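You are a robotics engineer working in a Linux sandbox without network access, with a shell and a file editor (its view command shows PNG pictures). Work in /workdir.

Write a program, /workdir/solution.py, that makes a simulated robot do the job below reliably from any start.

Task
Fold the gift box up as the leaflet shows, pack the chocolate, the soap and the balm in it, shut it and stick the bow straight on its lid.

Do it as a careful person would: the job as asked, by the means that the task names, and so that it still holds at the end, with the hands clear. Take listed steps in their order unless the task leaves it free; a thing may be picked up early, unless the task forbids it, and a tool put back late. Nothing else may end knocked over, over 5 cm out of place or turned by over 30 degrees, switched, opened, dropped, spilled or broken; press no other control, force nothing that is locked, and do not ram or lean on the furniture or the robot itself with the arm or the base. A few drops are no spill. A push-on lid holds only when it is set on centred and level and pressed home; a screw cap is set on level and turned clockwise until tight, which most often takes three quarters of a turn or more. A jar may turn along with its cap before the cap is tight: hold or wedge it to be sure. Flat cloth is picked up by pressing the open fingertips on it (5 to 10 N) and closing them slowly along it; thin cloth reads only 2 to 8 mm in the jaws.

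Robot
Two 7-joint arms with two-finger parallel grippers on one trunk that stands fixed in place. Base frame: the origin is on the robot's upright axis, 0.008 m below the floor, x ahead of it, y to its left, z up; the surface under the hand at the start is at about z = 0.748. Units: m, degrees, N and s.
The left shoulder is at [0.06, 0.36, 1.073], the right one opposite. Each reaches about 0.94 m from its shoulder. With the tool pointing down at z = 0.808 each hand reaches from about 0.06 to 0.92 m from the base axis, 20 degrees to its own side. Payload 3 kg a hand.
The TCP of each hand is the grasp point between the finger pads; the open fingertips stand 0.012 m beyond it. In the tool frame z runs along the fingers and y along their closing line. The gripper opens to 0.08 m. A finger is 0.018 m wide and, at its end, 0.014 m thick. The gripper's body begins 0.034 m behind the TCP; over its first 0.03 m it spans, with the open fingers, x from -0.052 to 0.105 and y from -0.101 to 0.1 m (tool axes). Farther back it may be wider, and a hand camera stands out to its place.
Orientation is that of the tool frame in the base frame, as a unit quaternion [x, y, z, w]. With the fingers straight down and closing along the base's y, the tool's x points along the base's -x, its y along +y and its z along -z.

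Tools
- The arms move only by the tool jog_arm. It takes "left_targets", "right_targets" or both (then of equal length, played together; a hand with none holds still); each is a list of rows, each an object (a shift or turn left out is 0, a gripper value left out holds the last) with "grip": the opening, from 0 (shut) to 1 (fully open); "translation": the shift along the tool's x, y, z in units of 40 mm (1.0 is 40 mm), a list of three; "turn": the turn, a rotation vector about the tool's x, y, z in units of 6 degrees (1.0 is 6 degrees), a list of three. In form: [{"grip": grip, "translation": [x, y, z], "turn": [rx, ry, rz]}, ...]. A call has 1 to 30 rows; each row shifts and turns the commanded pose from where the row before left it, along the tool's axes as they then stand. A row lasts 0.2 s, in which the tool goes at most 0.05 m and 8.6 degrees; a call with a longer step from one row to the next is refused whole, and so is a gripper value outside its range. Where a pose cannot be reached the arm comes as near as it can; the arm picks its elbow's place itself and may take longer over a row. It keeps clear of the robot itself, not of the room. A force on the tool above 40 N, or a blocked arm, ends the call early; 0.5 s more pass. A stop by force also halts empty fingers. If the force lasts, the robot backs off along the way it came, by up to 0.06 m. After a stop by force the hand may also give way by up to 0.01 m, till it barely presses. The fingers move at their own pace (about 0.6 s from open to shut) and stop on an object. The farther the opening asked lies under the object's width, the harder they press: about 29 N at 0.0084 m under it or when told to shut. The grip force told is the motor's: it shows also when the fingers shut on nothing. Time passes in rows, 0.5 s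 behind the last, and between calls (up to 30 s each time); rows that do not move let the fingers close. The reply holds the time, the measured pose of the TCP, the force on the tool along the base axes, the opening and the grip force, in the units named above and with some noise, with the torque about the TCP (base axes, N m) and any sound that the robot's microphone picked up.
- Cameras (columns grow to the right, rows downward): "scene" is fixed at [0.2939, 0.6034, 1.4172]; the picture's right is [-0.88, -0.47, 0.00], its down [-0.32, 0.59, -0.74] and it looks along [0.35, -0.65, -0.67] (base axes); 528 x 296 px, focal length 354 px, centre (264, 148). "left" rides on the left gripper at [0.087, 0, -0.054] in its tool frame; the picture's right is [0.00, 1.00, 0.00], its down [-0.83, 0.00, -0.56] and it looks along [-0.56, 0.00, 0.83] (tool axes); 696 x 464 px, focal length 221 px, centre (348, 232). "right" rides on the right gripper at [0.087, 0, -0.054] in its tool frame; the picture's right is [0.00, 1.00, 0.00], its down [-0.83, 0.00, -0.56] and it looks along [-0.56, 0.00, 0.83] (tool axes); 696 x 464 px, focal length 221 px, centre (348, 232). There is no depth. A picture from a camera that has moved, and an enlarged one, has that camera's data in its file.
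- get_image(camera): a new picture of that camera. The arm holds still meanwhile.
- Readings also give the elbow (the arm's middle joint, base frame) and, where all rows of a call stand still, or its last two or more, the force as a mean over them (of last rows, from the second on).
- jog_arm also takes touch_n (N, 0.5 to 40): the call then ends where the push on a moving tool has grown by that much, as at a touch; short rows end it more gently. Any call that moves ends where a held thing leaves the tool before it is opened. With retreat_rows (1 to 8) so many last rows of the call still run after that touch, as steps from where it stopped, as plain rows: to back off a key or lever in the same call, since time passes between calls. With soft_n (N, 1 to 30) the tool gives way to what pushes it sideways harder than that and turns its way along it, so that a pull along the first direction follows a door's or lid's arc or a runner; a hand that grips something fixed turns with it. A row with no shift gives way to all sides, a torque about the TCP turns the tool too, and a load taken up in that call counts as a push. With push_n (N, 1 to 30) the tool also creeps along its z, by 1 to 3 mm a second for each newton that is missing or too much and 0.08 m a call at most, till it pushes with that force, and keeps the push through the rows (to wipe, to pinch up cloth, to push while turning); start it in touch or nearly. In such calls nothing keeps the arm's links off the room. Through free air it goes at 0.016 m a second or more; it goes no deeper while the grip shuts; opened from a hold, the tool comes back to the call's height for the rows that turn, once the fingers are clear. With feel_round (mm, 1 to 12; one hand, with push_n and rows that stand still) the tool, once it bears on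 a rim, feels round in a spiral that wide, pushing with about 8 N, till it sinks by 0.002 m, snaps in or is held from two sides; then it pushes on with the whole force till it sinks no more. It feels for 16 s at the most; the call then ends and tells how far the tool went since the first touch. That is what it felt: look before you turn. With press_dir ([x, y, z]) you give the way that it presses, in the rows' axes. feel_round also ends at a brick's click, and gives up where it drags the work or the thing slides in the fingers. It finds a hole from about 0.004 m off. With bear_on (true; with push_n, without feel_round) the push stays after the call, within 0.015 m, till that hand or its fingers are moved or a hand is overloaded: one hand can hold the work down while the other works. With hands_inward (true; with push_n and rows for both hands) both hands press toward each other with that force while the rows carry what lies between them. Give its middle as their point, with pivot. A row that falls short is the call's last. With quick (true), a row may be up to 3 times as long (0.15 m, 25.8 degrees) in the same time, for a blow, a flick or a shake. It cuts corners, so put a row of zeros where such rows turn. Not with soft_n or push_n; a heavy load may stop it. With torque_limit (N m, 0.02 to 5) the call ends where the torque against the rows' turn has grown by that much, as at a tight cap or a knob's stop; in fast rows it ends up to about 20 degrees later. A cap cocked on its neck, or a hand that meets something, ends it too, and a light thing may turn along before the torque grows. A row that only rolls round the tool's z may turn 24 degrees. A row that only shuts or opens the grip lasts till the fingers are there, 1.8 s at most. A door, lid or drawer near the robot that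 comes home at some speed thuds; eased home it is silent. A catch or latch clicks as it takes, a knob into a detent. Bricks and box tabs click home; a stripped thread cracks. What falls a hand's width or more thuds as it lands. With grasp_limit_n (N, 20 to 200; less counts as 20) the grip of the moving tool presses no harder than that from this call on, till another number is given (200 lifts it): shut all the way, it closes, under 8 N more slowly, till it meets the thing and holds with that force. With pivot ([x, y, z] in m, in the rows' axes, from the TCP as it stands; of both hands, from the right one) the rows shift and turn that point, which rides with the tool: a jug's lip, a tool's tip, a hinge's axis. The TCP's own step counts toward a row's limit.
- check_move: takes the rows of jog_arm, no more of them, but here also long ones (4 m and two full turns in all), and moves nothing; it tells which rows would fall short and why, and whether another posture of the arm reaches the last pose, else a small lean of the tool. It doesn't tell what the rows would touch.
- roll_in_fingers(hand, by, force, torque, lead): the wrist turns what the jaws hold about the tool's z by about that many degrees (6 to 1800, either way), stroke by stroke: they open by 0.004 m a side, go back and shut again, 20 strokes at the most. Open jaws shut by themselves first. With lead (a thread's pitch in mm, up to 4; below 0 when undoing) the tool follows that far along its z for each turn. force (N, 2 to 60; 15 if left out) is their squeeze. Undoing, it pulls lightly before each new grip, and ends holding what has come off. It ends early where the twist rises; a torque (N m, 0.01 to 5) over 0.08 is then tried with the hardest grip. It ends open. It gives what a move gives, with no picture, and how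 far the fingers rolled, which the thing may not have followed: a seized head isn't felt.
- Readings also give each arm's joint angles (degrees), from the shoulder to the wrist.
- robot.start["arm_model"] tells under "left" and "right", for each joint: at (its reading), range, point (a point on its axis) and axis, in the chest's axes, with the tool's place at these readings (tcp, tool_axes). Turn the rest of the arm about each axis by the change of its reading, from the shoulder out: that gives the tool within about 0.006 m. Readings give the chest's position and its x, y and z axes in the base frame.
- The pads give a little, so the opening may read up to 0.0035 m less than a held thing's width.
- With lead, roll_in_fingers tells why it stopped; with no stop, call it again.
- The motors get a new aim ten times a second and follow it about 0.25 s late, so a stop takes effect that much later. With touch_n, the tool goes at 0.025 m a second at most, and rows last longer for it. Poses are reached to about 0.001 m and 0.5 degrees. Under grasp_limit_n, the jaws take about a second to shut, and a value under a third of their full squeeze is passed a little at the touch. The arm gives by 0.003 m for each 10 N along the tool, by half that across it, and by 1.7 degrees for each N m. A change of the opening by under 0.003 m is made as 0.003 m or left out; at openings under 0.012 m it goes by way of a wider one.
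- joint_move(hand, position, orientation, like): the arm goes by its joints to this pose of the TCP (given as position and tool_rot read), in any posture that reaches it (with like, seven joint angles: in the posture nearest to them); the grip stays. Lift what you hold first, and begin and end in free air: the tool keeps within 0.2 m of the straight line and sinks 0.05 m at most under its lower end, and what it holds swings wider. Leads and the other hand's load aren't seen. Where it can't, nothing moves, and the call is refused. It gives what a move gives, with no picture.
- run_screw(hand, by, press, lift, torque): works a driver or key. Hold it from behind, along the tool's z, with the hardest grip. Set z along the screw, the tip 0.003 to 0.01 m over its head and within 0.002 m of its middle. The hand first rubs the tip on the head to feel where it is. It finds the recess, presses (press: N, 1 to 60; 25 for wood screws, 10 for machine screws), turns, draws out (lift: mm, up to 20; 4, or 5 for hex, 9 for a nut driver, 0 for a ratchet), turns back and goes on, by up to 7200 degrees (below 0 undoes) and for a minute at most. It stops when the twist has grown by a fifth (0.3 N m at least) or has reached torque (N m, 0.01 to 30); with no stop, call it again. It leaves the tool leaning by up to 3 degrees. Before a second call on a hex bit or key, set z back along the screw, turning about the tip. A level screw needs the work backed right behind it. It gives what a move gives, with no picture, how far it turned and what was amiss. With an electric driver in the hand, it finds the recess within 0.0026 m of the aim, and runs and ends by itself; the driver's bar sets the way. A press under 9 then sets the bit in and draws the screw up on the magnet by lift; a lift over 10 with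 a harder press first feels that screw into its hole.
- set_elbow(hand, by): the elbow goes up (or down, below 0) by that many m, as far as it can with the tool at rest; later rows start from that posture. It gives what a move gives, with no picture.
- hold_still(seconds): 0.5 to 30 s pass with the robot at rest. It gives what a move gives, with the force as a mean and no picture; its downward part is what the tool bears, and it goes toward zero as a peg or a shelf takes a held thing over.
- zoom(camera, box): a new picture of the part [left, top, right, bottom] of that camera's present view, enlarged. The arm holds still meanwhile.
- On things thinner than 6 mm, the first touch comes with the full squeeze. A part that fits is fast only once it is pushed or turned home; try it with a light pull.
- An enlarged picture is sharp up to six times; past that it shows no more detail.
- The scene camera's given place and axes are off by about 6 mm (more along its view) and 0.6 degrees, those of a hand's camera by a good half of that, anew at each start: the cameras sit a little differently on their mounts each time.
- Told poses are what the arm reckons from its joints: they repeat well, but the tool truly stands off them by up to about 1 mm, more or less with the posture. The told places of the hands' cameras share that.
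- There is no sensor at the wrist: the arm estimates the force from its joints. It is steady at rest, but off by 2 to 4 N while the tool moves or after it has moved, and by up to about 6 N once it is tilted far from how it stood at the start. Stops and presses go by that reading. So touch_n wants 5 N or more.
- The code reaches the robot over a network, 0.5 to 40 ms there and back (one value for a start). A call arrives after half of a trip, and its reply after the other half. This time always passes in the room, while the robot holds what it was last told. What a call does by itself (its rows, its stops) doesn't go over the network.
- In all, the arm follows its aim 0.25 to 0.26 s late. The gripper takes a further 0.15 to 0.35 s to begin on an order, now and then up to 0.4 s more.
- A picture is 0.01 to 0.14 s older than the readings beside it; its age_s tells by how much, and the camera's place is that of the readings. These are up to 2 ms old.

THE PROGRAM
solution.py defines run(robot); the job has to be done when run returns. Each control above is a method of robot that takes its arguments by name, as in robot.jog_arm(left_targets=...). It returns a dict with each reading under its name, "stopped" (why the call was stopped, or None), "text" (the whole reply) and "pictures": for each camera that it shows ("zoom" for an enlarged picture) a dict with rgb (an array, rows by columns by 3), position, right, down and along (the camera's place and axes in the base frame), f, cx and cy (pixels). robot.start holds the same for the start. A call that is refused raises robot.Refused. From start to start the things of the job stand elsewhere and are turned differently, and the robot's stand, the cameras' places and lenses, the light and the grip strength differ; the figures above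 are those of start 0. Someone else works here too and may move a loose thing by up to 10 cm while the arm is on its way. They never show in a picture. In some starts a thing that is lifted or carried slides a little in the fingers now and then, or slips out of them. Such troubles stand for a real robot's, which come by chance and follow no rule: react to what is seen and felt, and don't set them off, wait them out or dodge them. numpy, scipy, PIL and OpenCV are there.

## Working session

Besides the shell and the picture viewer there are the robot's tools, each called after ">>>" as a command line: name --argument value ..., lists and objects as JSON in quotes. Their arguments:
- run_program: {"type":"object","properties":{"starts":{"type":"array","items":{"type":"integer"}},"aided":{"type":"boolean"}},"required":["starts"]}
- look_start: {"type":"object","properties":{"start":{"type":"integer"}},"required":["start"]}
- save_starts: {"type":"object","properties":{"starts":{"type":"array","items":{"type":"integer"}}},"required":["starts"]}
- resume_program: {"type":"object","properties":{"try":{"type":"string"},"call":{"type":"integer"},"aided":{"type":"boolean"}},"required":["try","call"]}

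Start 0 reads:
t: 0.0
left_position: [0.575, 0.1078, 1.053]
left_tool_rot: [0.0, 1.0, 0.0, 0.0]
left_force: [0.0, 0.0, 0.0]
left_torque: [0.0, 0.0, 0.0]
left_width: 0.08
left_grasp_force: 0.1
left_joint angles: [20.8, 5.4, 5.4, 114.6, -0.6, 60.1, 26.5]
left_elbow: [0.161, 0.3132, 1.3799]
right_position: [0.5425, -0.3098, 1.0123]
right_tool_rot: [0.0, 1.0, 0.0, 0.0]
right_force: [0.0, 0.0, 0.0]
right_torque: [0.0, 0.0, 0.0]
right_width: 0.08
right_grasp_force: 0.0
right_joint angles: [2.8, -6.5, 3.1, 135.4, 0.5, 51.0, 5.6]
right_elbow: [0.106, -0.3529, 1.3961]
chest position: [-0.0001, 0.0001, 1.0731]
chest axes: [[1.0, 0.0, 0.0], [0.0, 1.0, 0.0], [0.0, 0.0, 1.0]]
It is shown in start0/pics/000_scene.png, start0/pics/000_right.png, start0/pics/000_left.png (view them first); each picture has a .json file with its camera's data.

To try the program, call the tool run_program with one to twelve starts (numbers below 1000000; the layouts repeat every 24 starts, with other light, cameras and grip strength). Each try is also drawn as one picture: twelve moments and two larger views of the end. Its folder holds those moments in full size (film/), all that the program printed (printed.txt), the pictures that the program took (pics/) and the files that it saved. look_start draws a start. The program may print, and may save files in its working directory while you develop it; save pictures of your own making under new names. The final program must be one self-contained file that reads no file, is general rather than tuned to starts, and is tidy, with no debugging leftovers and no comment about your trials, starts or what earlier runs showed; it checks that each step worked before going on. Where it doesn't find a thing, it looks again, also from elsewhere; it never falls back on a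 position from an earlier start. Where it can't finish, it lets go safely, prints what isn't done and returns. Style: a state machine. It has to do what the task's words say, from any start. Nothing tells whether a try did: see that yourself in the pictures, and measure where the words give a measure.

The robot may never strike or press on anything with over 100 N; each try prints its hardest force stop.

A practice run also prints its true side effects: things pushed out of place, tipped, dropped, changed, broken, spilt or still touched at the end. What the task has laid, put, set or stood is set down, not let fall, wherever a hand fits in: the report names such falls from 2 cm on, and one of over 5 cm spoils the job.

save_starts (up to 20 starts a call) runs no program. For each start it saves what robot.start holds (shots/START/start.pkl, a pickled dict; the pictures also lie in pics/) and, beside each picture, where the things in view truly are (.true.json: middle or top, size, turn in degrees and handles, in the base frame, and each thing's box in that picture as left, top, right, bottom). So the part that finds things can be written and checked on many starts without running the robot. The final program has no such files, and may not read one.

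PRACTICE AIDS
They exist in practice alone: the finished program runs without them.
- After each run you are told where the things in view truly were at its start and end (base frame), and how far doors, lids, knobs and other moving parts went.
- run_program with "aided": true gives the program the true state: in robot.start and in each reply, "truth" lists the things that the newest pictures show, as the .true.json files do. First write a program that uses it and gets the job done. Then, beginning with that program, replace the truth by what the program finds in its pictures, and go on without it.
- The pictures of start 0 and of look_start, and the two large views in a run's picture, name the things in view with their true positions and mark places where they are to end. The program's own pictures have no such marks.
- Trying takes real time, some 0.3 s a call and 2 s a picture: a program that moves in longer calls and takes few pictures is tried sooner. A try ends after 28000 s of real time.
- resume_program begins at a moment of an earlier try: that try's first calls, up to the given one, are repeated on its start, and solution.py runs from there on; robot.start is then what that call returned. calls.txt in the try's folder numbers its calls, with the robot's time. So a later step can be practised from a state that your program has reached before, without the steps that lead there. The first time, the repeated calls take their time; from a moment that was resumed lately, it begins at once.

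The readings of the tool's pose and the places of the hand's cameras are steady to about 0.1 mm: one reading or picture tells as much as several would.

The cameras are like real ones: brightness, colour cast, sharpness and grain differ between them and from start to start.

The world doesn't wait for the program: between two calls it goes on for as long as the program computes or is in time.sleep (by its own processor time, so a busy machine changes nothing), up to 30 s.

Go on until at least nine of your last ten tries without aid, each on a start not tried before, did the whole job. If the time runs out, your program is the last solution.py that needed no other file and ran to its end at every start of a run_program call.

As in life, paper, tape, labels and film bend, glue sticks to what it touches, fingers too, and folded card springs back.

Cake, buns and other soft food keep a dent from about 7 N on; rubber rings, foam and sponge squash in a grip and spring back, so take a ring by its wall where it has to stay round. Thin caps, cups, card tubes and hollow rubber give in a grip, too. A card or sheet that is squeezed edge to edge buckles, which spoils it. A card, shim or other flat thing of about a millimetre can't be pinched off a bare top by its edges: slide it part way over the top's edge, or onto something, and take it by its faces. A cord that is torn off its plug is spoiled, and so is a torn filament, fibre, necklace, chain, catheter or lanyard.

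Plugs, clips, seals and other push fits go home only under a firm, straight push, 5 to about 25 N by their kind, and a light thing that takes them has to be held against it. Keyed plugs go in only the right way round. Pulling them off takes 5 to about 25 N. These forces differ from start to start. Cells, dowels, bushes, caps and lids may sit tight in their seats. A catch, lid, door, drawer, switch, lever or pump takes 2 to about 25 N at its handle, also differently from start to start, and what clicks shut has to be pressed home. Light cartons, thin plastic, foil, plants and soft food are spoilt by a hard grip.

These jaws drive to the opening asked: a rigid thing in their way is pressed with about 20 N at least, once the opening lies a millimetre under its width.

```bash
cd /workdir && ls -laR . | head -50 && cat start0/pics/*.json; nproc; free -g; python3 -V
```

```text
.:
total 16
drwxr-xr-x  4 agent agent 4096 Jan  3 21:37 .
drwxr-xr-x 22 root  root  4096 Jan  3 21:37 ..
drwxr-xr-x  2 agent agent 4096 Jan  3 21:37 pics
drwxr-xr-x  3 agent agent 4096 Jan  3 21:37 start0

./pics:
total 8
drwxr-xr-x 2 agent agent 4096 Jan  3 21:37 .
drwxr-xr-x 4 agent agent 4096 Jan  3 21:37 ..

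./start0:
total 12
drwxr-xr-x 3 agent agent 4096 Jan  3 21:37 .
drwxr-xr-x 4 agent agent 4096 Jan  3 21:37 ..
drwxr-xr-x 2 agent agent 4096 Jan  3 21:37 pics

./start0/pics:
total 1208
drwxr-xr-x 2 agent agent   4096 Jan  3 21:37 .
drwxr-xr-x 3 agent agent   4096 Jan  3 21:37 ..
-rw-r--r-- 1 agent agent    196 Jan  1  1970 000_left.json
-rw-r--r-- 1 agent agent 427622 Jan  1  1970 000_left.png
-rw-r--r-- 1 agent agent    196 Jan  1  1970 000_right.json
-rw-r--r-- 1 agent agent 497686 Jan  1  1970 000_right.png
-rw-r--r-- 1 agent agent    197 Jan  1  1970 000_scene.json
-rw-r--r-- 1 agent agent 286676 Jan  1  1970 000_scene.png
{"position": [0.4886, 0.1081, 1.1081], "right": [0.0013, 1.0, 0.0002], "down": [0.8273, -0.0012, 0.5617], "along": [0.5617, -0.0005, -0.8273], "f": 220.6, "cx": 348.0, "cy": 232.0, "age_s": 0.091}{"position": [0.4555, -0.3099, 1.0666], "right": [0.0016, 1.0, 0.001], "down": [0.8268, -0.0019, 0.5625], "along": [0.5625, -0.0001, -0.8268], "f": 220.6, "cx": 348.0, "cy": 232.0, "age_s": 0.116}{"position": [0.2939, 0.6034, 1.4172], "right": [-0.8818, -0.4716, 0.0], "down": [-0.3171, 0.593, -0.7401], "along": [0.349, -0.6527, -0.6725], "f": 353.5, "cx": 264.0, "cy": 148.0, "age_s": 0.103}2
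               total        used        free      shared  buff/cache   available
Mem:               3           0           3           0           0           3
Swap:              0           0           0
Python 3.13.15
```

View /workdir/start0/pics/000_scene.png

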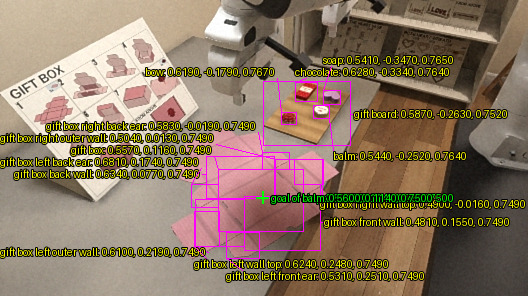

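View /workdir/start0/pics/000_right.png

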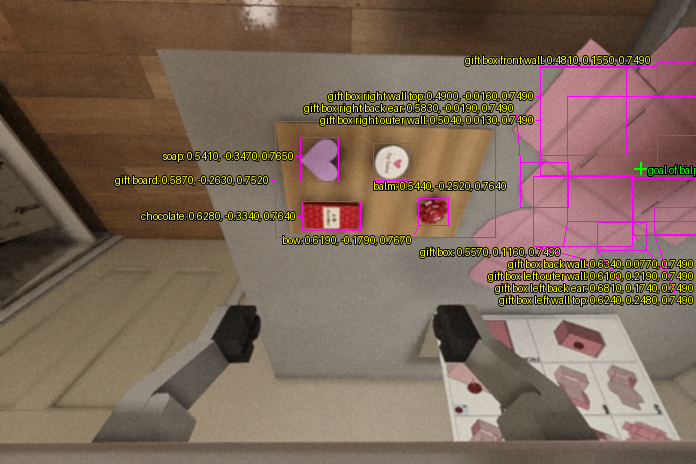

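View /workdir/start0/pics/000_left.png

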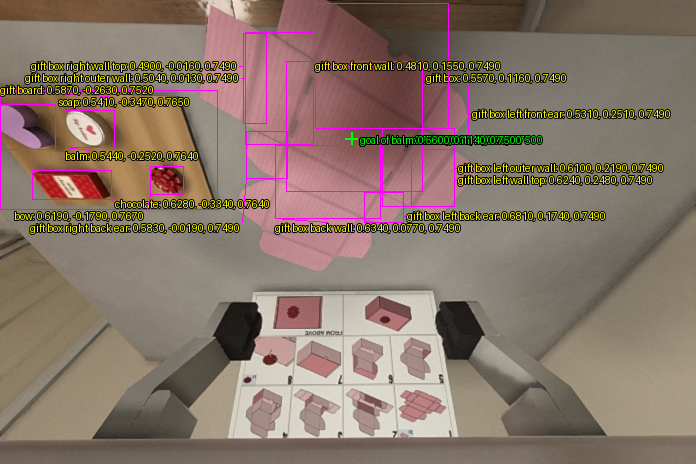

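>>> save_starts --starts '[0,1,2,3,4,5,6,7,8,9,10,11]'

```text
shots/0: start.pkl, pics/000_scene.true.json, pics/000_right.true.json, pics/000_left.true.json
shots/1: start.pkl, pics/000_scene.true.json, pics/000_right.true.json, pics/000_left.true.json
shots/2: start.pkl, pics/000_scene.true.json, pics/000_right.true.json, pics/000_left.true.json
shots/3: start.pkl, pics/000_scene.true.json, pics/000_right.true.json, pics/000_left.true.json
shots/4: start.pkl, pics/000_scene.true.json, pics/000_right.true.json, pics/000_left.true.json
shots/5: start.pkl, pics/000_scene.true.json, pics/000_right.true.json, pics/000_left.true.json
shots/6: start.pkl, pics/000_scene.true.json, pics/000_right.true.json, pics/000_left.true.json
shots/7: start.pkl, pics/000_scene.true.json, pics/000_right.true.json, pics/000_left.true.json
shots/8: start.pkl, pics/000_scene.true.json, pics/000_right.true.json, pics/000_left.true.json
shots/9: start.pkl, pics/000_scene.true.json, pics/000_right.true.json, pics/000_left.true.json
shots/10: start.pkl, pics/000_scene.true.json, pics/000_right.true.json, pics/000_left.true.json
shots/11: start.pkl, pics/000_scene.true.json, pics/000_right.true.json, pics/000_left.true.json
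```

>>> save_starts --starts '[12,13,14,15,16,17,18,19,20,21,22,23]'

```text
shots/12: start.pkl, pics/000_scene.true.json, pics/000_right.true.json, pics/000_left.true.json
shots/13: start.pkl, pics/000_scene.true.json, pics/000_right.true.json, pics/000_left.true.json
shots/14: start.pkl, pics/000_scene.true.json, pics/000_right.true.json, pics/000_left.true.json
shots/15: start.pkl, pics/000_scene.true.json, pics/000_right.true.json, pics/000_left.true.json
shots/16: start.pkl, pics/000_scene.true.json, pics/000_right.true.json, pics/000_left.true.json
shots/17: start.pkl, pics/000_scene.true.json, pics/000_right.true.json, pics/000_left.true.json
shots/18: start.pkl, pics/000_scene.true.json, pics/000_right.true.json, pics/000_left.true.json
shots/19: start.pkl, pics/000_scene.true.json, pics/000_right.true.json, pics/000_left.true.json
shots/20: start.pkl, pics/000_scene.true.json, pics/000_right.true.json, pics/000_left.true.json
shots/21: start.pkl, pics/000_scene.true.json, pics/000_right.true.json, pics/000_left.true.json
shots/22: start.pkl, pics/000_scene.true.json, pics/000_right.true.json, pics/000_left.true.json
shots/23: start.pkl, pics/000_scene.true.json, pics/000_right.true.json, pics/000_left.true.json
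```

```bash
cd /workdir && ls -R shots/0; cat shots/0/pics/000_scene.true.json; echo; python3 -c "
import pickle
d=pickle.load(open('shots/0/start.pkl','rb'))
for k,v in d.items():
    if k=='pictures':
        for c,p in v.items(): print(c,{a:(b if a!='rgb' else b.shape) for a,b in p.items()})
    else: print(k,v)
"; pip list 2>/dev/null
```

```text
shots/0:
pics
start.pkl

shots/0/pics:
000_left.json
000_left.png
000_left.true.json
000_right.json
000_right.png
000_right.true.json
000_scene.json
000_scene.png
000_scene.true.json
{"time_s": 0.0, "things": [{"name": "gift box", "centre": [0.557, 0.116, 0.749], "size": [0.171, 0.112, 0.002], "yaw": -117.0, "tilt": 0, "foot_top_z": [0.748, 0.75], "box": [218, 169, 303, 231]}, {"name": "chocolate", "centre": [0.628, -0.334, 0.764], "size": [0.042, 0.085, 0.016], "yaw": -2.0, "tilt": 0, "foot_top_z": [0.756, 0.772], "box": [295, 82, 317, 101]}, {"name": "gift box inside", "top": [0.56, 0.114, 0.75], "size": [0.132, 0.086], "yaw": -117.0}, {"name": "soap", "centre": [0.541, -0.347, 0.765], "size": [0.054, 0.049, 0.018], "yaw": -2.0, "tilt": 0, "foot_top_z": [0.756, 0.774], "box": [323, 90, 340, 104]}, {"name": "balm", "centre": [0.544, -0.252, 0.764], "size": [0.046, 0.046, 0.017], "yaw": -2.0, "tilt": 0, "foot_top_z": [0.756, 0.773], "box": [313, 105, 329, 118]}, {"name": "bow", "centre": [0.619, -0.179, 0.767], "size": [0.047, 0.047, 0.022], "yaw": -2.0, "tilt": 0, "foot_top_z": [0.756, 0.778], "box": [281, 112, 296, 124]}, {"name": "gift board", "centre": [0.587, -0.263, 0.752], "size": [0.17, 0.28, 0.008], "yaw": -2.0, "tilt": 0, "foot_top_z": [0.748, 0.756], "box": [263, 81, 350, 145]}, {"name": "gift box back wall", "centre": [0.634, 0.077, 0.749], "moves": "turns", "axis": [-0.45, -0.89, 0.0], "pivot": [0.607, 0.091,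 0.749], "now": -0.0, "shut_open": [90.0, 0.0], "box": [206, 156, 274, 198]}, {"name": "gift box front wall", "centre": [0.481, 0.155, 0.749], "moves": "turns", "axis": [0.45, 0.89, 0.0], "pivot": [0.507, 0.141, 0.749], "now": 0.0, "shut_open": [90.0, 0.0], "box": [244, 196, 320, 250]}, {"name": "gift box left outer wall", "centre": [0.61, 0.219, 0.749], "moves": "turns", "axis": [0.89, -0.45, 0.0], "pivot": [0.596, 0.192, 0.749], "now": -0.0, "shut_open": [90.0, 0.0], "box": [195, 199, 244, 246]}, {"name": "gift box right outer wall", "centre": [0.504, 0.013, 0.749], "moves": "turns", "axis": [-0.89, 0.45, 0.0], "pivot": [0.518, 0.04, 0.749], "now": -0.0, "shut_open": [90.0, 0.0], "box": [275, 159, 322, 196]}, {"name": "gift box left back ear", "centre": [0.681, 0.174, 0.749], "handles": [[0.686, 0.193, 0.749]], "moves": "turns", "axis": [0.89, -0.45, 0.0], "pivot": [0.672, 0.151, 0.749], "now": 0.0, "shut_open": [90.0, 0.0], "box": [191, 184, 218, 207]}, {"name": "gift box right back ear", "centre": [0.583, -0.019, 0.749], "handles": [[0.571, -0.034, 0.749]], "moves": "turns", "axis": [-0.89, 0.45, 0.0], "pivot": [0.596, 0.002, 0.749], "now": 0.0, "shut_open": [90.0, 0.0], "box": [262, 152, 289, 169]}, {"name": "gift box left wall top", "centre": [0.624, 0.248, 0.749], "moves": "turns", "axis": [0.89, -0.45, 0.0], "pivot": [0.623, 0.246, 0.749], "now": 0.0, "shut_open": [90.0, 0.0], "box": [194, 211, 219, 246]}, {"name": "gift box left front ear", "centre": [0.531, 0.251, 0.749], "handles": [[0.543, 0.266, 0.749]], "moves": "turns", "axis": [0.89, -0.45, 0.0], "pivot": [0.518, 0.23, 0.749], "now": -0.0, "shut_open": [90.0, 0.0], "box": [226, 232, 259, 258]}, {"name": "gift box right wall top", "centre": [0.49, -0.016, 0.749], "moves": "turns", "axis": [-0.89, 0.45, 0.0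], "pivot": [0.491, -0.014, 0.749], "now": 0.0, "shut_open": [90.0, 0.0], "box": [294, 159, 323, 184]}]}
stopped None
text t: 0.0
left_position: [0.575, 0.1078, 1.053]
left_tool_rot: [0.0, 1.0, 0.0, 0.0]
left_force: [0.0, 0.0, 0.0]
left_torque: [0.0, 0.0, 0.0]
left_width: 0.08
left_grasp_force: 0.1
left_joint angles: [20.8, 5.4, 5.4, 114.6, -0.6, 60.1, 26.5]
left_elbow: [0.161, 0.3132, 1.3799]
right_position: [0.5425, -0.3098, 1.0123]
right_tool_rot: [0.0, 1.0, 0.0, 0.0]
right_force: [0.0, 0.0, 0.0]
right_torque: [0.0, 0.0, 0.0]
right_width: 0.08
right_grasp_force: 0.0
right_joint angles: [2.8, -6.5, 3.1, 135.4, 0.5, 51.0, 5.6]
right_elbow: [0.106, -0.3529, 1.3961]
chest position: [-0.0001, 0.0001, 1.0731]
chest axes: [[1.0, 0.0, 0.0], [0.0, 1.0, 0.0], [0.0, 0.0, 1.0]]
t 0.0
left_position [0.575, 0.1078, 1.053]
left_tool_rot [0.0, 1.0, 0.0, 0.0]
left_force [0.0, 0.0, 0.0]
left_torque [0.0, 0.0, 0.0]
left_width 0.08
left_grasp_force 0.1
left_joint angles [20.8, 5.4, 5.4, 114.6, -0.6, 60.1, 26.5]
left_elbow [0.161, 0.3132, 1.3799]
right_position [0.5425, -0.3098, 1.0123]
right_tool_rot [0.0, 1.0, 0.0, 0.0]
right_force [0.0, 0.0, 0.0]
right_torque [0.0, 0.0, 0.0]
right_width 0.08
right_grasp_force 0.0
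right_joint angles [2.8, -6.5, 3.1, 135.4, 0.5, 51.0, 5.6]
right_elbow [0.106, -0.3529, 1.3961]
chest position [-0.0001, 0.0001, 1.0731]
chest axes [[1.0, 0.0, 0.0], [0.0, 1.0, 0.0], [0.0, 0.0, 1.0]]
scene {'position': array([0.2939, 0.6034, 1.4172]), 'right': array([-0.8818, -0.4716,  0.    ]), 'down': array([-0.3171,  0.593 , -0.7401]), 'along': array([ 0.349 , -0.6527, -0.6725]), 'f': 353.5, 'cx': 264.0, 'cy': 148.0, 'age_s': 0.103, 'rgb': (296, 528, 3)}
right {'position': array([ 0.4555, -0.3099,  1.0666]), 'right': array([0.0016, 1.    , 0.001 ]), 'down': array([ 0.8268, -0.0019,  0.5625]), 'along': array([ 5.625e-01, -1.000e-04, -8.268e-01]), 'f': 220.6, 'cx': 348.0, 'cy': 232.0, 'age_s': 0.116, 'rgb': (464, 696, 3)}
left {'position': array([0.4886, 0.1081, 1.1081]), 'right': array([1.3e-03, 1.0e+00, 2.0e-04]), 'down': array([ 0.8273, -0.0012,  0.5617]), 'along': array([ 5.617e-01, -5.000e-04, -8.273e-01]), 'f': 220.6, 'cx': 348.0, 'cy': 232.0, 'age_s': 0.091, 'rgb': (464, 696, 3)}
arm_model {'left': {'at': [20.82, 5.36, 5.38, 114.59, -0.56, 60.08, 26.49], 'range': [[-164.0, 164.0], [-99.0, 99.0], [-164.0, 164.0], [6.0, 174.0], [-164.0, 164.0], [-33.0, 179.0], [-209.0, 119.0]], 'point': [[0.06, 0.36, 0.0], [0.06, 0.36, 0.0], [0.0876, 0.3495, 0.3146], [0.1613, 0.3132, 0.307], [0.4964, 0.1473, 0.1869], [0.4964, 0.1473, 0.1869], [0.5752, 0.1081, 0.0799]], 'axis': [[0.0, 0.0, -1.0], [0.3554, 0.9347, 0.0], [-0.0873, 0.0332, -0.9956], [0.441, 0.8975, -0.0088], [-0.7759, 0.3862, 0.4988], [0.4454, 0.8953, -0.0003], [0.0002, 0.0003, 1.0]], 'slides': [False, False, False, False, False, False, False], 'tcp': [0.5752, 0.1081, -0.0201], 'tool_axes': [[-1.0, -0.0008, 0.0002], [-0.0008, 1.0, -0.0003], [-0.0002, -0.0003, -1.0]]}, 'right': {'at': [2.75, -6.47, 3.14, 135.39, 0.47, 51.04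, 5.56], 'range': [[-164.0, 164.0], [-99.0, 99.0], [-164.0, 164.0], [6.0, 174.0], [-164.0, 164.0], [-33.0, 179.0], [-209.0, 119.0]], 'point': [[0.06, -0.36, 0.0], [0.06, -0.36, 0.0], [0.0244, -0.3617, 0.314], [0.106, -0.3533, 0.3233], [0.4548, -0.3184, 0.1462], [0.4548, -0.3184, 0.1462], [0.5425, -0.3099, 0.0392]], 'axis': [[0.0, 0.0, 1.0], [-0.0481, 0.9988, 0.0], [-0.1125, -0.0054, 0.9936], [-0.1024, 0.9947, -0.0062], [0.7743, 0.0758, -0.6283], [-0.0973, 0.9953, 0.0002], [0.0005, 0.0002, -1.0]], 'slides': [False, False, False, False, False, False, False], 'tcp': [0.5425, -0.3098, -0.0608], 'tool_axes': [[-1.0, -0.0004, -0.0005], [-0.0004, 1.0, 0.0002], [0.0005, 0.0002, -1.0]]}}
```

```bash
cd /workdir && python3 -c "
import json,pickle,numpy as np
for s in range(24):
    T={}
    for c in ['scene','left','right']:
        for t in json.load(open(f'shots/{s}/pics/000_{c}.true.json'))['things']: T[t['name']]=t
    d=pickle.load(open(f'shots/{s}/start.pkl','rb'))
    print(s,'L',d['left_position'],'R',d['right_position'], 'scene',d['pictures']['scene']['position'], len(T))
    for n in T:
        if 'size' in T[n]: print('    ',n,T[n].get('centre',T[n].get('top')),T[n]['size'],T[n]['yaw'])
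"; python3 -c "
import cv2,scipy,numpy,PIL;print(cv2.__version__,scipy.__version__,numpy.__version__,PIL.__version__)
try:
    import matplotlib;print('mpl')
except Exception as e: print(e)
try:
    import mujoco;print('mj')
except Exception as e: print(e)
"
```

```text
0 L [0.575, 0.1078, 1.053] R [0.5425, -0.3098, 1.0123] scene [0.2939 0.6034 1.4172] 16
     gift box [0.557, 0.116, 0.749] [0.171, 0.112, 0.002] -117.0
     chocolate [0.628, -0.334, 0.764] [0.042, 0.085, 0.016] -2.0
     gift box inside [0.56, 0.114, 0.75] [0.132, 0.086] -117.0
     soap [0.541, -0.347, 0.765] [0.054, 0.049, 0.018] -2.0
     balm [0.544, -0.252, 0.764] [0.046, 0.046, 0.017] -2.0
     bow [0.619, -0.179, 0.767] [0.047, 0.047, 0.022] -2.0
     gift board [0.587, -0.263, 0.752] [0.17, 0.28, 0.008] -2.0
1 L [0.4928, 0.1813, 1.0043] R [0.5712, -0.2392, 1.0384] scene [0.4361 0.2368 1.7313] 16
     gift box [0.582, 0.228, 0.731] [0.171, 0.112, 0.002] -92.0
     chocolate [0.728, -0.093, 0.746] [0.042, 0.085, 0.016] 100.0
     gift box inside [0.586, 0.228, 0.732] [0.132, 0.086] -92.0
     soap [0.758, -0.175, 0.747] [0.054, 0.049, 0.018] 100.0
     balm [0.664, -0.191, 0.747] [0.046, 0.046, 0.017] 100.0
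     bow [0.578, -0.132, 0.749] [0.047, 0.047, 0.022] 100.0
     gift board [0.667, -0.147, 0.734] [0.17, 0.28, 0.008] 100.0
2 L [0.509, 0.3105, 0.9774] R [0.6048, -0.1466, 1.0662] scene [ 0.4695 -0.0186  1.743 ] 16
     gift box [0.564, 0.259, 0.732] [0.171, 0.112, 0.002] -102.0
     chocolate [0.559, -0.088, 0.747] [0.042, 0.085, 0.016] -95.0
     gift box inside [0.568, 0.258, 0.733] [0.132, 0.086] -102.0
     soap [0.551, -0.001, 0.748] [0.054, 0.049, 0.018] -95.0
     balm [0.646, -0.009, 0.747] [0.046, 0.046, 0.017] -95.0
     bow [0.715, -0.088, 0.75] [0.047, 0.047, 0.022] -95.0
3 L [0.5923, 0.2104, 0.9984] R [0.5153, -0.1761, 1.0552] scene [0.5425 0.3677 1.7484] 16
     gift box [0.592, 0.191, 0.742] [0.171, 0.112, 0.002] -92.0
     chocolate [0.597, -0.226, 0.757] [0.042, 0.085, 0.016] -82.0
     gift box inside [0.596, 0.191, 0.743] [0.132, 0.086] -92.0
     soap [0.57, -0.143, 0.758] [0.054, 0.049, 0.018] -82.0
     balm [0.664, -0.13, 0.757] [0.046, 0.046, 0.017] -82.0
     bow [0.748, -0.192, 0.76] [0.047, 0.047, 0.022] -82.0
4 L [0.6141, 0.3014, 1.0133] R [0.5759, -0.1691, 1.0693] scene [ 0.3937 -0.0649  1.7429] 16
     gift box [0.582, 0.233, 0.744] [0.171, 0.112, 0.002] -92.0
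     chocolate [0.572, -0.167, 0.759] [0.042, 0.085, 0.016] -105.0
     gift box inside [0.586, 0.233, 0.745] [0.132, 0.086] -92.0
     soap [0.579, -0.08, 0.76] [0.054, 0.049, 0.018] -105.0
     balm [0.671, -0.104, 0.76] [0.046, 0.046, 0.017] -105.0
     bow [0.725, -0.194, 0.763] [0.047, 0.047, 0.022] -105.0
5 L [0.5609, 0.2171, 0.9859] R [0.5867, -0.2366, 1.041] scene [0.4112 0.5067 2.0085] 16
     gift box [0.632, 0.195, 0.735] [0.171, 0.112, 0.002] -72.0
     chocolate [0.581, -0.19, 0.75] [0.042, 0.085, 0.016] -80.0
     gift box inside [0.636, 0.196, 0.736] [0.132, 0.086] -72.0
     soap [0.551, -0.108, 0.751] [0.054, 0.049, 0.018] -80.0
     balm [0.645, -0.092, 0.75] [0.046, 0.046, 0.017] -80.0
     bow [0.731, -0.152, 0.753] [0.047, 0.047, 0.022] -80.0
6 L [0.6119, 0.1248, 1.0425] R [0.4631, -0.3149, 1.0536] scene [ 0.4329 -0.2927  1.733 ] 16
     gift box [0.598, 0.089, 0.746] [0.171, 0.112, 0.002] -93.0
     chocolate [0.616, -0.305, 0.761] [0.042, 0.085, 0.016] -97.0
     gift box inside [0.602, 0.088, 0.747] [0.132, 0.086] -93.0
     soap [0.611, -0.218, 0.762] [0.054, 0.049, 0.018] -97.0
     balm [0.705, -0.229, 0.761] [0.046, 0.046, 0.017] -97.0
     bow [0.772, -0.31, 0.764] [0.047, 0.047, 0.022] -97.0
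7 L [0.5163, 0.3182, 0.979] R [0.576, -0.1747, 1.034] scene [0.7047 0.6721 1.5996] 16
     gift box [0.611, 0.29, 0.739] [0.171, 0.112, 0.002] -119.0
     chocolate [0.579, -0.146, 0.754] [0.042, 0.085, 0.016] -94.0
     gift box inside [0.615, 0.288, 0.74] [0.132, 0.086] -119.0
     soap [0.57, -0.059, 0.755] [0.054, 0.049, 0.018] -94.0
     balm [0.665, -0.065, 0.754] [0.046, 0.046, 0.017] -94.0
     bow [0.735, -0.143, 0.757] [0.047, 0.047, 0.022] -94.0
     gift board [0.652, -0.107, 0.742] [0.17, 0.28, 0.008] -94.0
8 L [0.5077, 0.1892, 0.9765] R [0.5397, -0.2441, 1.0495] scene [0.1433 0.5813 1.3851] 16
     gift box [0.588, 0.176, 0.743] [0.171, 0.112, 0.002] -76.0
     chocolate [0.544, -0.227, 0.758] [0.042, 0.085, 0.016] -113.0
     gift box inside [0.592, 0.177, 0.744] [0.132, 0.086] -76.0
     soap [0.564, -0.142, 0.759] [0.054, 0.049, 0.018] -113.0
     balm [0.652, -0.179, 0.758] [0.046, 0.046, 0.017] -113.0
     bow [0.692, -0.276, 0.761] [0.047, 0.047, 0.022] -113.0
9 L [0.5459, 0.2725, 1.026] R [0.5721, -0.1805, 0.9795] scene [0.393  0.5438 2.0314] 16
     gift box [0.591, 0.204, 0.732] [0.171, 0.112, 0.002] -109.0
     chocolate [0.548, -0.192, 0.747] [0.042, 0.085, 0.016] -92.0
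     gift box inside [0.594, 0.203, 0.733] [0.132, 0.086] -109.0
     soap [0.536, -0.105, 0.748] [0.054, 0.049, 0.018] -92.0
     balm [0.631, -0.109, 0.748] [0.046, 0.046, 0.017] -92.0
     bow [0.703, -0.185, 0.751] [0.047, 0.047, 0.022] -92.0
     gift board [0.619, -0.152, 0.735] [0.17, 0.28, 0.008] -92.0
10 L [0.4674, 0.2418, 1.06] R [0.4862, -0.2056, 1.0767] scene [0.5444 0.2683 1.777 ] 16
     gift box [0.603, 0.24, 0.749] [0.171, 0.112, 0.002] -92.0
     chocolate [0.561, -0.175, 0.764] [0.042, 0.085, 0.016] -83.0
     gift box inside [0.607, 0.24, 0.75] [0.132, 0.086] -92.0
     soap [0.536, -0.091, 0.765] [0.054, 0.049, 0.018] -83.0
     balm [0.63, -0.079, 0.765] [0.046, 0.046, 0.017] -83.0
     bow [0.714, -0.142, 0.768] [0.047, 0.047, 0.022] -83.0
     gift board [0.626, -0.123, 0.752] [0.17, 0.28, 0.008] -83.0
11 L [0.5754, 0.2534, 0.9821] R [0.5984, -0.2063, 1.0508] scene [0.4337 0.4536 2.0779] 16
     gift box [0.606, 0.251, 0.739] [0.171, 0.112, 0.002] -84.0
     chocolate [0.599, -0.227, 0.754] [0.042, 0.085, 0.016] -81.0
     gift box inside [0.61, 0.251, 0.74] [0.132, 0.086] -84.0
     soap [0.57, -0.144, 0.755] [0.054, 0.049, 0.018] -81.0
     balm [0.664, -0.129, 0.755] [0.046, 0.046, 0.017] -81.0
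     bow [0.75, -0.189, 0.758] [0.047, 0.047, 0.022] -81.0
12 L [0.6232, 0.2155, 1.0132] R [0.5779, -0.3032, 1.0785] scene [ 0.5909 -0.1412  1.7999] 16
     gift box [0.595, 0.128, 0.749] [0.171, 0.112, 0.002] -102.0
     chocolate [0.609, -0.24, 0.764] [0.042, 0.085, 0.016] -87.0
     gift box inside [0.599, 0.127, 0.75] [0.132, 0.086] -102.0
     soap [0.589, -0.155, 0.765] [0.054, 0.049, 0.018] -87.0
     balm [0.684, -0.15, 0.765] [0.046, 0.046, 0.017] -87.0
     bow [0.763, -0.218, 0.768] [0.047, 0.047, 0.022] -87.0
13 L [0.5299, 0.2338, 1.0058] R [0.6113, -0.2632, 0.9937] scene [ 0.5652 -0.1826  1.7766] 16
     gift box [0.629, 0.231, 0.743] [0.171, 0.112, 0.002] -62.0
     chocolate [0.596, -0.168, 0.758] [0.042, 0.085, 0.016] -96.0
     gift box inside [0.633, 0.232, 0.744] [0.132, 0.086] -62.0
     soap [0.591, -0.081, 0.759] [0.054, 0.049, 0.018] -96.0
     balm [0.685, -0.091, 0.758] [0.046, 0.046, 0.017] -96.0
     bow [0.752, -0.172, 0.761] [0.047, 0.047, 0.022] -96.0
     gift board [0.671, -0.133, 0.746] [0.17, 0.28, 0.008] -96.0
14 L [0.4629, 0.2387, 1.0624] R [0.6011, -0.1936, 1.0011] scene [0.4993 0.2793 1.8152] 16
     gift box [0.595, 0.267, 0.743] [0.171, 0.112, 0.002] -103.0
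     chocolate [0.571, -0.162, 0.758] [0.042, 0.085, 0.016] -89.0
     gift box inside [0.599, 0.266, 0.744] [0.132, 0.086] -103.0
     soap [0.554, -0.077, 0.759] [0.054, 0.049, 0.018] -88.0
     balm [0.649, -0.074, 0.759] [0.046, 0.046, 0.017] -89.0
     bow [0.726, -0.145, 0.762] [0.047, 0.047, 0.022] -89.0
     gift board [0.64, -0.118, 0.746] [0.17, 0.28, 0.008] -89.0
15 L [0.5956, 0.2722, 1.006] R [0.5607, -0.2018, 0.9736] scene [ 0.5043 -0.0835  1.7357] 16
     gift box [0.627, 0.254, 0.738] [0.171, 0.112, 0.002] -68.0
     chocolate [0.611, -0.157, 0.753] [0.042, 0.085, 0.016] -93.0
     gift box inside [0.631, 0.256, 0.739] [0.132, 0.086] -68.0
     soap [0.601, -0.071, 0.754] [0.054, 0.049, 0.018] -93.0
     balm [0.696, -0.076, 0.754] [0.046, 0.046, 0.017] -93.0
     bow [0.767, -0.153, 0.757] [0.047, 0.047, 0.022] -93.0
     gift board [0.683, -0.118, 0.741] [0.17, 0.28, 0.008] -93.0
16 L [0.5948, 0.2006, 1.0628] R [0.5349, -0.3074, 0.9983] scene [ 0.4394 -0.1175  1.7927] 16
     gift box [0.619, 0.119, 0.748] [0.171, 0.112, 0.002] -118.0
     chocolate [0.593, -0.252, 0.763] [0.042, 0.085, 0.016] -94.0
     gift box inside [0.622, 0.117, 0.749] [0.132, 0.086] -118.0
     soap [0.584, -0.165, 0.764] [0.054, 0.049, 0.018] -94.0
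     balm [0.679, -0.172, 0.764] [0.046, 0.046, 0.017] -94.0
     bow [0.749, -0.25, 0.766] [0.047, 0.047, 0.022] -94.0
     gift board [0.666, -0.214, 0.751] [0.17, 0.28, 0.008] -94.0
17 L [0.5028, 0.1918, 1.0567] R [0.5994, -0.359, 0.9794] scene [ 0.4855 -0.1839  1.7856] 16
     gift box [0.584, 0.095, 0.746] [0.171, 0.112, 0.002] -75.0
     chocolate [0.595, -0.252, 0.761] [0.042, 0.085, 0.016] -85.0
     gift box inside [0.588, 0.096, 0.747] [0.132, 0.086] -75.0
     soap [0.573, -0.167, 0.762] [0.054, 0.049, 0.018] -85.0
     balm [0.668, -0.159, 0.762] [0.046, 0.046, 0.017] -85.0
     bow [0.749, -0.226, 0.764] [0.047, 0.047, 0.022] -85.0
     gift board [0.662, -0.203, 0.749] [0.17, 0.28, 0.008] -85.0
18 L [0.5458, 0.2963, 1.0909] R [0.5226, -0.1963, 1.0454] scene [0.5385 0.5624 2.0796] 16
     gift box [0.65, 0.252, 0.75] [0.171, 0.112, 0.002] -67.0
     chocolate [0.776, -0.073, 0.765] [0.042, 0.085, 0.016] 77.0
     gift box inside [0.653, 0.253, 0.751] [0.132, 0.086] -67.0
     soap [0.771, -0.161, 0.766] [0.054, 0.049, 0.018] 77.0
     balm [0.679, -0.14, 0.766] [0.046, 0.046, 0.017] 77.0
     bow [0.622, -0.052, 0.768] [0.047, 0.047, 0.022] 77.0
     gift board [0.698, -0.1, 0.753] [0.17, 0.28, 0.008] 77.0
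19 L [0.5446, 0.1047, 0.9897] R [0.4423, -0.2971, 1.0355] scene [ 0.5578 -0.1585  1.7776] 16
     gift box [0.6, 0.074, 0.739] [0.171, 0.112, 0.002] -84.0
     chocolate [0.636, -0.328, 0.754] [0.042, 0.085, 0.016] -71.0
     gift box inside [0.604, 0.075, 0.74] [0.132, 0.086] -84.0
     soap [0.594, -0.251, 0.755] [0.054, 0.049, 0.018] -71.0
     balm [0.684, -0.221, 0.754] [0.046, 0.046, 0.017] -71.0
     bow [0.779, -0.266, 0.757] [0.047, 0.047, 0.022] -71.0
20 L [0.5887, 0.2813, 1.0495] R [0.5449, -0.2005, 1.0079] scene [ 0.5377 -0.0836  1.7516] 16
     gift box [0.624, 0.213, 0.741] [0.171, 0.112, 0.002] -89.0
     chocolate [0.641, -0.172, 0.756] [0.042, 0.085, 0.016] -83.0
     gift box inside [0.628, 0.213, 0.742] [0.132, 0.086] -89.0
     soap [0.615, -0.088, 0.757] [0.054, 0.049, 0.018] -83.0
     balm [0.71, -0.076, 0.757] [0.046, 0.046, 0.017] -83.0
     bow [0.793, -0.14, 0.76] [0.047, 0.047, 0.022] -83.0
     gift board [0.705, -0.12, 0.744] [0.17, 0.28, 0.008] -83.0
21 L [0.509, 0.1769, 1.0175] R [0.5636, -0.2474, 0.9935] scene [ 0.5168 -0.1654  1.7068] 16
     gift box [0.58, 0.16, 0.74] [0.171, 0.112, 0.002] -86.0
     chocolate [0.63, -0.194, 0.755] [0.042, 0.085, 0.016] -82.0
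     gift box inside [0.584, 0.16, 0.741] [0.132, 0.086] -86.0
     soap [0.603, -0.111, 0.756] [0.054, 0.049, 0.018] -82.0
     balm [0.697, -0.097, 0.756] [0.046, 0.046, 0.017] -82.0
     bow [0.781, -0.159, 0.758] [0.047, 0.047, 0.022] -82.0
     gift board [0.693, -0.141, 0.743] [0.17, 0.28, 0.008] -82.0
22 L [0.5527, 0.2593, 1.048] R [0.5137, -0.1807, 1.0222] scene [ 0.5748 -0.2065  1.7167] 16
     gift box [0.625, 0.227, 0.738] [0.171, 0.112, 0.002] -83.0
     chocolate [0.678, -0.197, 0.753] [0.042, 0.085, 0.016] -83.0
     gift box inside [0.629, 0.228, 0.739] [0.132, 0.086] -83.0
     soap [0.653, -0.113, 0.754] [0.054, 0.049, 0.018] -83.0
     balm [0.747, -0.102, 0.754] [0.046, 0.046, 0.017] -83.0
     bow [0.83, -0.165, 0.757] [0.047, 0.047, 0.022] -83.0
     gift board [0.742, -0.146, 0.741] [0.17, 0.28, 0.008] -83.0
23 L [0.6063, 0.2697, 1.0064] R [0.6303, -0.2004, 1.0543] scene [ 0.3844 -0.0903  1.6578] 16
     gift box [0.594, 0.216, 0.732] [0.171, 0.112, 0.002] -89.0
     chocolate [0.755, -0.047, 0.747] [0.042, 0.085, 0.016] 95.0
     gift box inside [0.598, 0.216, 0.733] [0.132, 0.086] -89.0
     soap [0.778, -0.132, 0.748] [0.054, 0.049, 0.018] 95.0
     balm [0.683, -0.14, 0.748] [0.046, 0.046, 0.017] 95.0
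     bow [0.602, -0.074, 0.75] [0.047, 0.047, 0.022] 95.0
4.12.0 1.16.1 2.3.5 12.3.0
No module named 'matplotlib'
mj
```

```bash
cd /workdir && mkdir -p tmp && python3 -c "
from PIL import Image
for k in range(2):
    W=Image.new('RGB',(528*3,296*4))
    for i in range(12):
        W.paste(Image.open(f'shots/{k*12+i}/pics/000_scene.png'),((i%3)*528,(i//3)*296))
    W.save(f'tmp/scenes{k}.png')
"
```

```text
(no output)
```

View /workdir/tmp/scenes0.png

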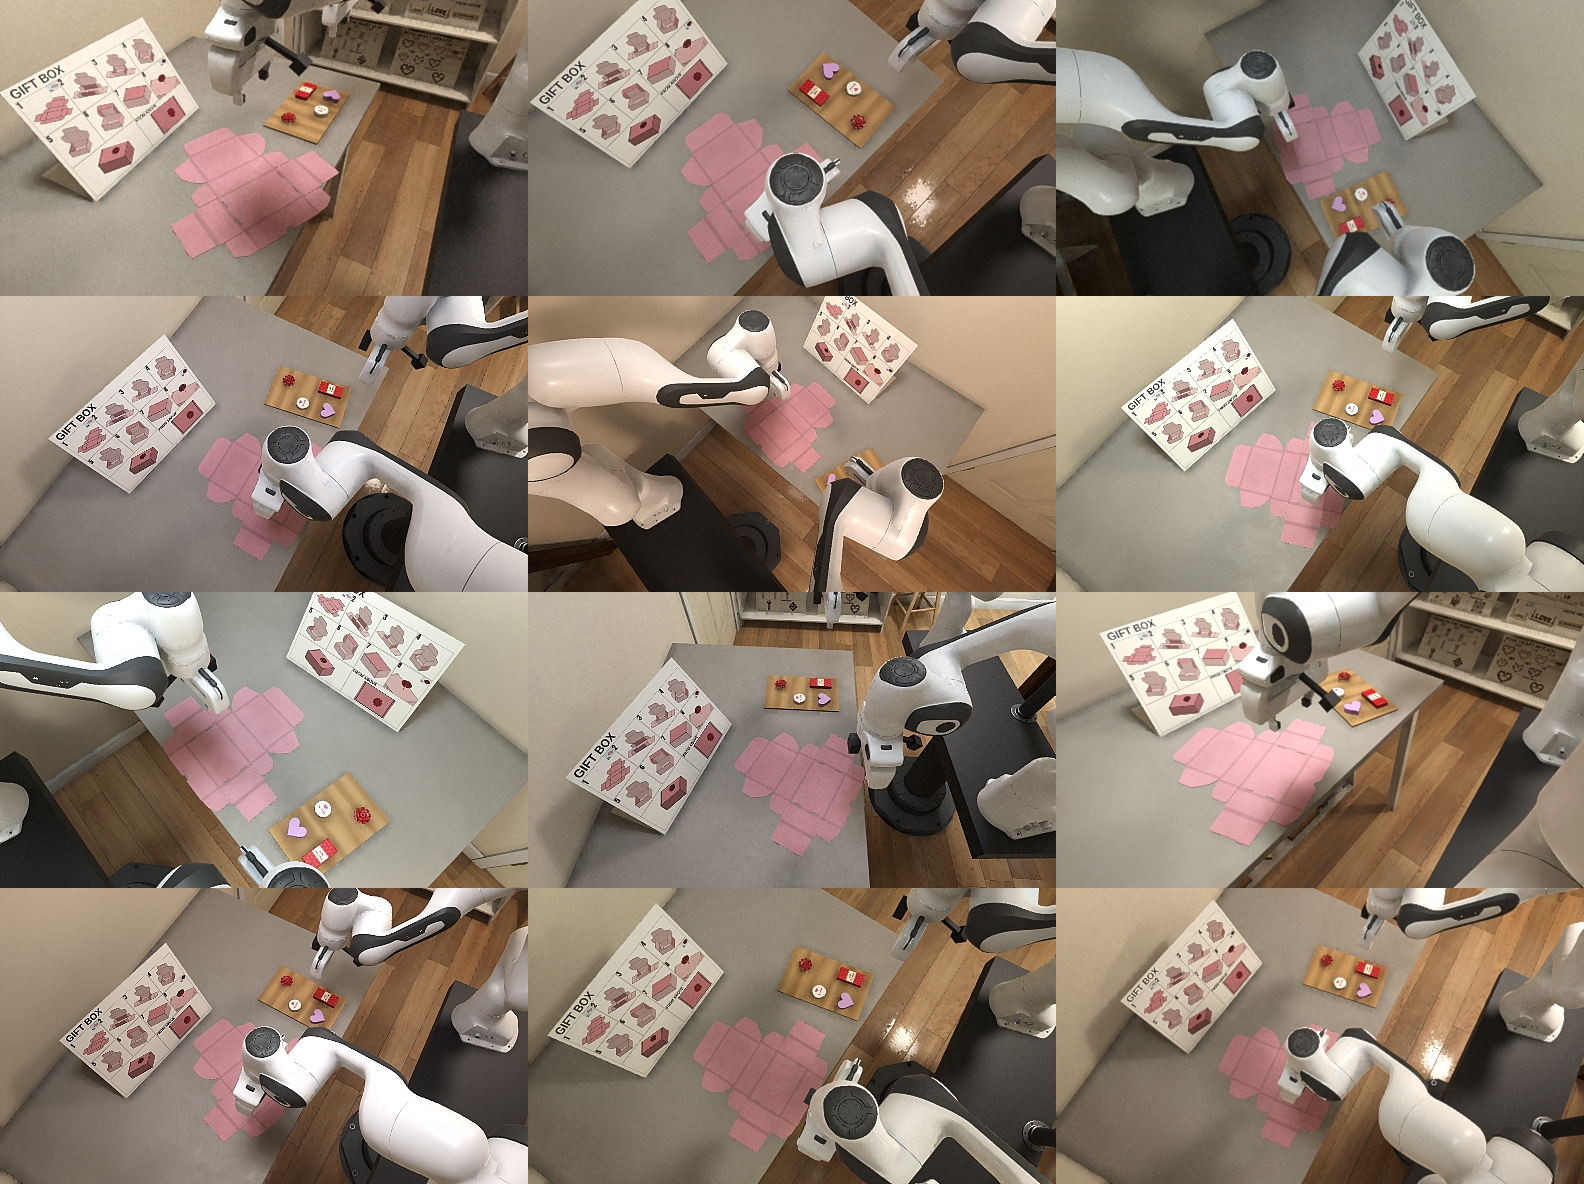

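```bash
cd /workdir && cat > solution.py <<'EOF'
import json
def run(robot):
    print(json.dumps(robot.start.get('truth'),indent=0))
    for box in ([0,10,200,210],[10,70,90,150],[40,50,120,130],[70,30,150,110],[100,20,180,100],[40,100,120,180],[70,80,150,160],[100,55,180,135],[125,40,205,120],[80,120,160,200],[125,75,205,155]):
        r=robot.zoom(camera='scene',box=box)
    print(r['text'])
    for box in ([220,280,460,440],):
        r=robot.zoom(camera='left',box=box)
EOF
```

```text
(no output)
```

>>> run_program --starts '[0]' --aided true

```text
start 0: the program ran to its end; ended at 0 s after 12 calls; force stops 0; side effects: none; picture: runs/003_start0/film.png
truly, at the start (base frame, m): gift box middle [0.557, 0.116, 0.749], turned -117.0 degrees; chocolate middle [0.628, -0.334, 0.764], turned -2.0 degrees; gift box inside top [0.56, 0.114, 0.75], turned -117.0 degrees; soap middle [0.541, -0.347, 0.765], turned -2.0 degrees; balm middle [0.544, -0.252, 0.764], turned -2.0 degrees; bow middle [0.619, -0.179, 0.767], turned -2.0 degrees; gift board middle [0.587, -0.263, 0.752], turned -2.0 degrees; gift box back wall middle [0.634, 0.077, 0.749], turned to -0.0 degrees (shut 90.0, open 0.0); gift box front wall middle [0.481, 0.155, 0.749], turned to 0.0 degrees (shut 90.0, open 0.0); gift box left outer wall middle [0.61, 0.219, 0.749], turned to -0.0 degrees (shut 90.0, open 0.0); gift box right outer wall middle [0.504, 0.013, 0.749], turned to -0.0 degrees (shut 90.0, open 0.0); gift box left back ear middle [0.681, 0.174, 0.749], turned to 0.0 degrees (shut 90.0, open 0.0); gift box right back ear middle [0.583, -0.019, 0.749], turned to 0.0 degrees (shut 90.0, open 0.0); gift box left wall top middle [0.624, 0.248, 0.749],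 turned to 0.0 degrees (shut 90.0, open 0.0); gift box left front ear middle [0.531, 0.251, 0.749], turned to -0.0 degrees (shut 90.0, open 0.0); gift box right wall top middle [0.49, -0.016, 0.749], turned to 0.0 degrees (shut 90.0, open 0.0)
truly, at the end (base frame, m): gift box middle [0.557, 0.116, 0.749], turned -117.0 degrees; chocolate middle [0.628, -0.334, 0.764], turned -2.0 degrees; gift box inside top [0.56, 0.114, 0.75], turned -117.0 degrees; soap middle [0.541, -0.347, 0.765], turned -2.0 degrees; balm middle [0.544, -0.252, 0.764], turned -2.0 degrees; bow middle [0.619, -0.179, 0.767], turned -2.0 degrees; gift board middle [0.587, -0.263, 0.752], turned -2.0 degrees; gift box back wall middle [0.634, 0.077, 0.749], turned to -0.0 degrees (shut 90.0, open 0.0); gift box front wall middle [0.481, 0.155, 0.749], turned to 0.0 degrees (shut 90.0, open 0.0); gift box left outer wall middle [0.61, 0.219, 0.749], turned to -0.0 degrees (shut 90.0, open 0.0); gift box right outer wall middle [0.504, 0.013, 0.749], turned to -0.0 degrees (shut 90.0, open 0.0); gift box left back ear middle [0.681, 0.174, 0.749], turned to 0.0 degrees (shut 90.0, open 0.0); gift box right back ear middle [0.583, -0.019, 0.749], turned to 0.0 degrees (shut 90.0, open 0.0); gift box left wall top middle [0.624, 0.248, 0.749], turned to 0.0 degrees (shut 90.0, open 0.0); gift box left front ear middle [0.531, 0.251, 0.749], turned to -0.0 degrees (shut 90.0, open 0.0); gift box right wall top middle [0.49, -0.016, 0.749], turned to 0.0 degrees (shut 90.0, open 0.0)
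truly, parts that move: gift box back wall turns from 90 (shut) to 0 (open) degrees: -0 at the start, -0 to -0 on the way, -0 at the end; gift box front wall turns from 90 (shut) to 0 (open) degrees: 0 at the start, 0 to 0 on the way, 0 at the end; gift box left outer wall turns from 90 (shut) to 0 (open) degrees: -0 at the start, -0 to -0 on the way, -0 at the end; gift box right outer wall turns from 90 (shut) to 0 (open) degrees: -0 at the start, -0 to -0 on the way, -0 at the end; gift box left back ear turns from 90 (shut) to 0 (open) degrees: 0 at the start, 0 to 0 on the way, 0 at the end; gift box right back ear turns from 90 (shut) to 0 (open) degrees: 0 at the start, 0 to 0 on the way, 0 at the end; gift box left wall top turns from 90 (shut) to 0 (open) degrees: 0 at the start, 0 to 0 on the way, 0 at the end; gift box left front ear turns from 90 (shut) to 0 (open) degrees: -0 at the start, -0 to -0 on the way, -0 at the end
"soap",
"centre": [
0.541,
-0.347,
0.765
],
"size": [
0.054,
0.049,
0.018
],
"yaw": -2.0,
"tilt": 0,
"foot_top_z": [
0.756,
0.774
]
},
{
"name": "balm",
"centre": [
0.544,
-0.252,
0.764
],
"size": [
0.046,
0.046,
0.017
],
"yaw": -2.0,
"tilt": 0,
"foot_top_z": [
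0.756,
0.773
]
},
{
"name": "bow",
"centre": [
0.619,
-0.179,
0.767
],
"size": [
0.047,
0.047,
0.022
],
"yaw": -2.0,
"tilt": 0,
"foot_top_z": [
0.756,
0.778
]
},
{
"name": "gift board",
"centre": [
0.587,
-0.263,
0.752
],
"size": [
0.17,
0.28,
0.008
],
"yaw": -2.0,
"tilt": 0,
"foot_top_z": [
0.748,
0.756
]
},
{
"name": "gift box back wall",
"centre": [
0.634,
0.077,
0.749
],
"moves": "turns",
"axis": [
-0.45,
-0.89,
0.0
],
"pivot": [
0.607,
0.091,
0.749
],
"now": -0.0,
"shut_open": [
90.0,
0.0
]
},
{
"name": "gift box front wall",
"centre": [
0.481,
0.155,
0.749
],
"moves": "turns",
"axis": [
0.45,
0.89,
0.0
],
"pivot": [
0.507,
0.141,
0.749
],
"now": 0.0,
"shut_open": [
90.0,
0.0
]
},
{
"name": "gift box left outer wall",
"centre": [
0.61,
0.219,
0.749
],
"moves": "turns",
"axis": [
0.89,
-0.45,
0.0
],
"pivot": [
0.596,
0.192,
0.749
],
"now": -0.0,
"shut_open": [
90.0,
0.0
]
},
{
"name": "gift box right outer wall",
"centre": [
0.504,
0.013,
0.749
],
"moves": "turns",
"axis": [
-0.89,
0.45,
0.0
],
"pivot": [
0.518,
0.04,
0.749
],
"now": -0.0,
"shut_open": [
90.0,
0.0
]
},
{
"name": "gift box left back ear",
"centre": [
0.681,
0.174,
0.749
],
"handles": [
[
0.686,
0.193,
0.749
]
],
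"moves": "turns",
"axis": [
0.89,
-0.45,
0.0
],
"pivot": [
0.672,
0.151,
0.749
],
"now": 0.0,
"shut_open": [
90.0,
0.0
]
},
{
"name": "gift box right back ear",
"centre": [
0.583,
-0.019,
0.749
],
"handles": [
[
0.571,
-0.034,
0.749
]
],
"moves": "turns",
"axis": [
-0.89,
0.45,
0.0
],
"pivot": [
0.596,
0.002,
0.749
],
"now": 0.0,
"shut_open": [
90.0,
0.0
]
},
{
"name": "gift box left wall top",
"centre": [
0.624,
0.248,
0.749
],
"moves": "turns",
"axis": [
0.89,
-0.45,
0.0
],
"pivot": [
0.623,
0.246,
0.749
],
"now": 0.0,
"shut_open": [
90.0,
0.0
]
},
{
"name": "gift box left front ear",
"centre": [
0.531,
0.251,
0.749
],
"handles": [
[
0.543,
0.266,
0.749
]
],
"moves": "turns",
"axis": [
0.89,
-0.45,
0.0
],
"pivot": [
0.518,
0.23,
0.749
],
"now": -0.0,
"shut_open": [
90.0,
0.0
]
},
{
"name": "gift box right wall top",
"centre": [
0.49,
-0.016,
0.749
],
"moves": "turns",
"axis": [
-0.89,
0.45,
0.0
],
"pivot": [
0.491,
-0.014,
0.749
],
"now": 0.0,
"shut_open": [
90.0,
0.0
]
}
]
3.70 times; it has an f, cx and cy of its own
```

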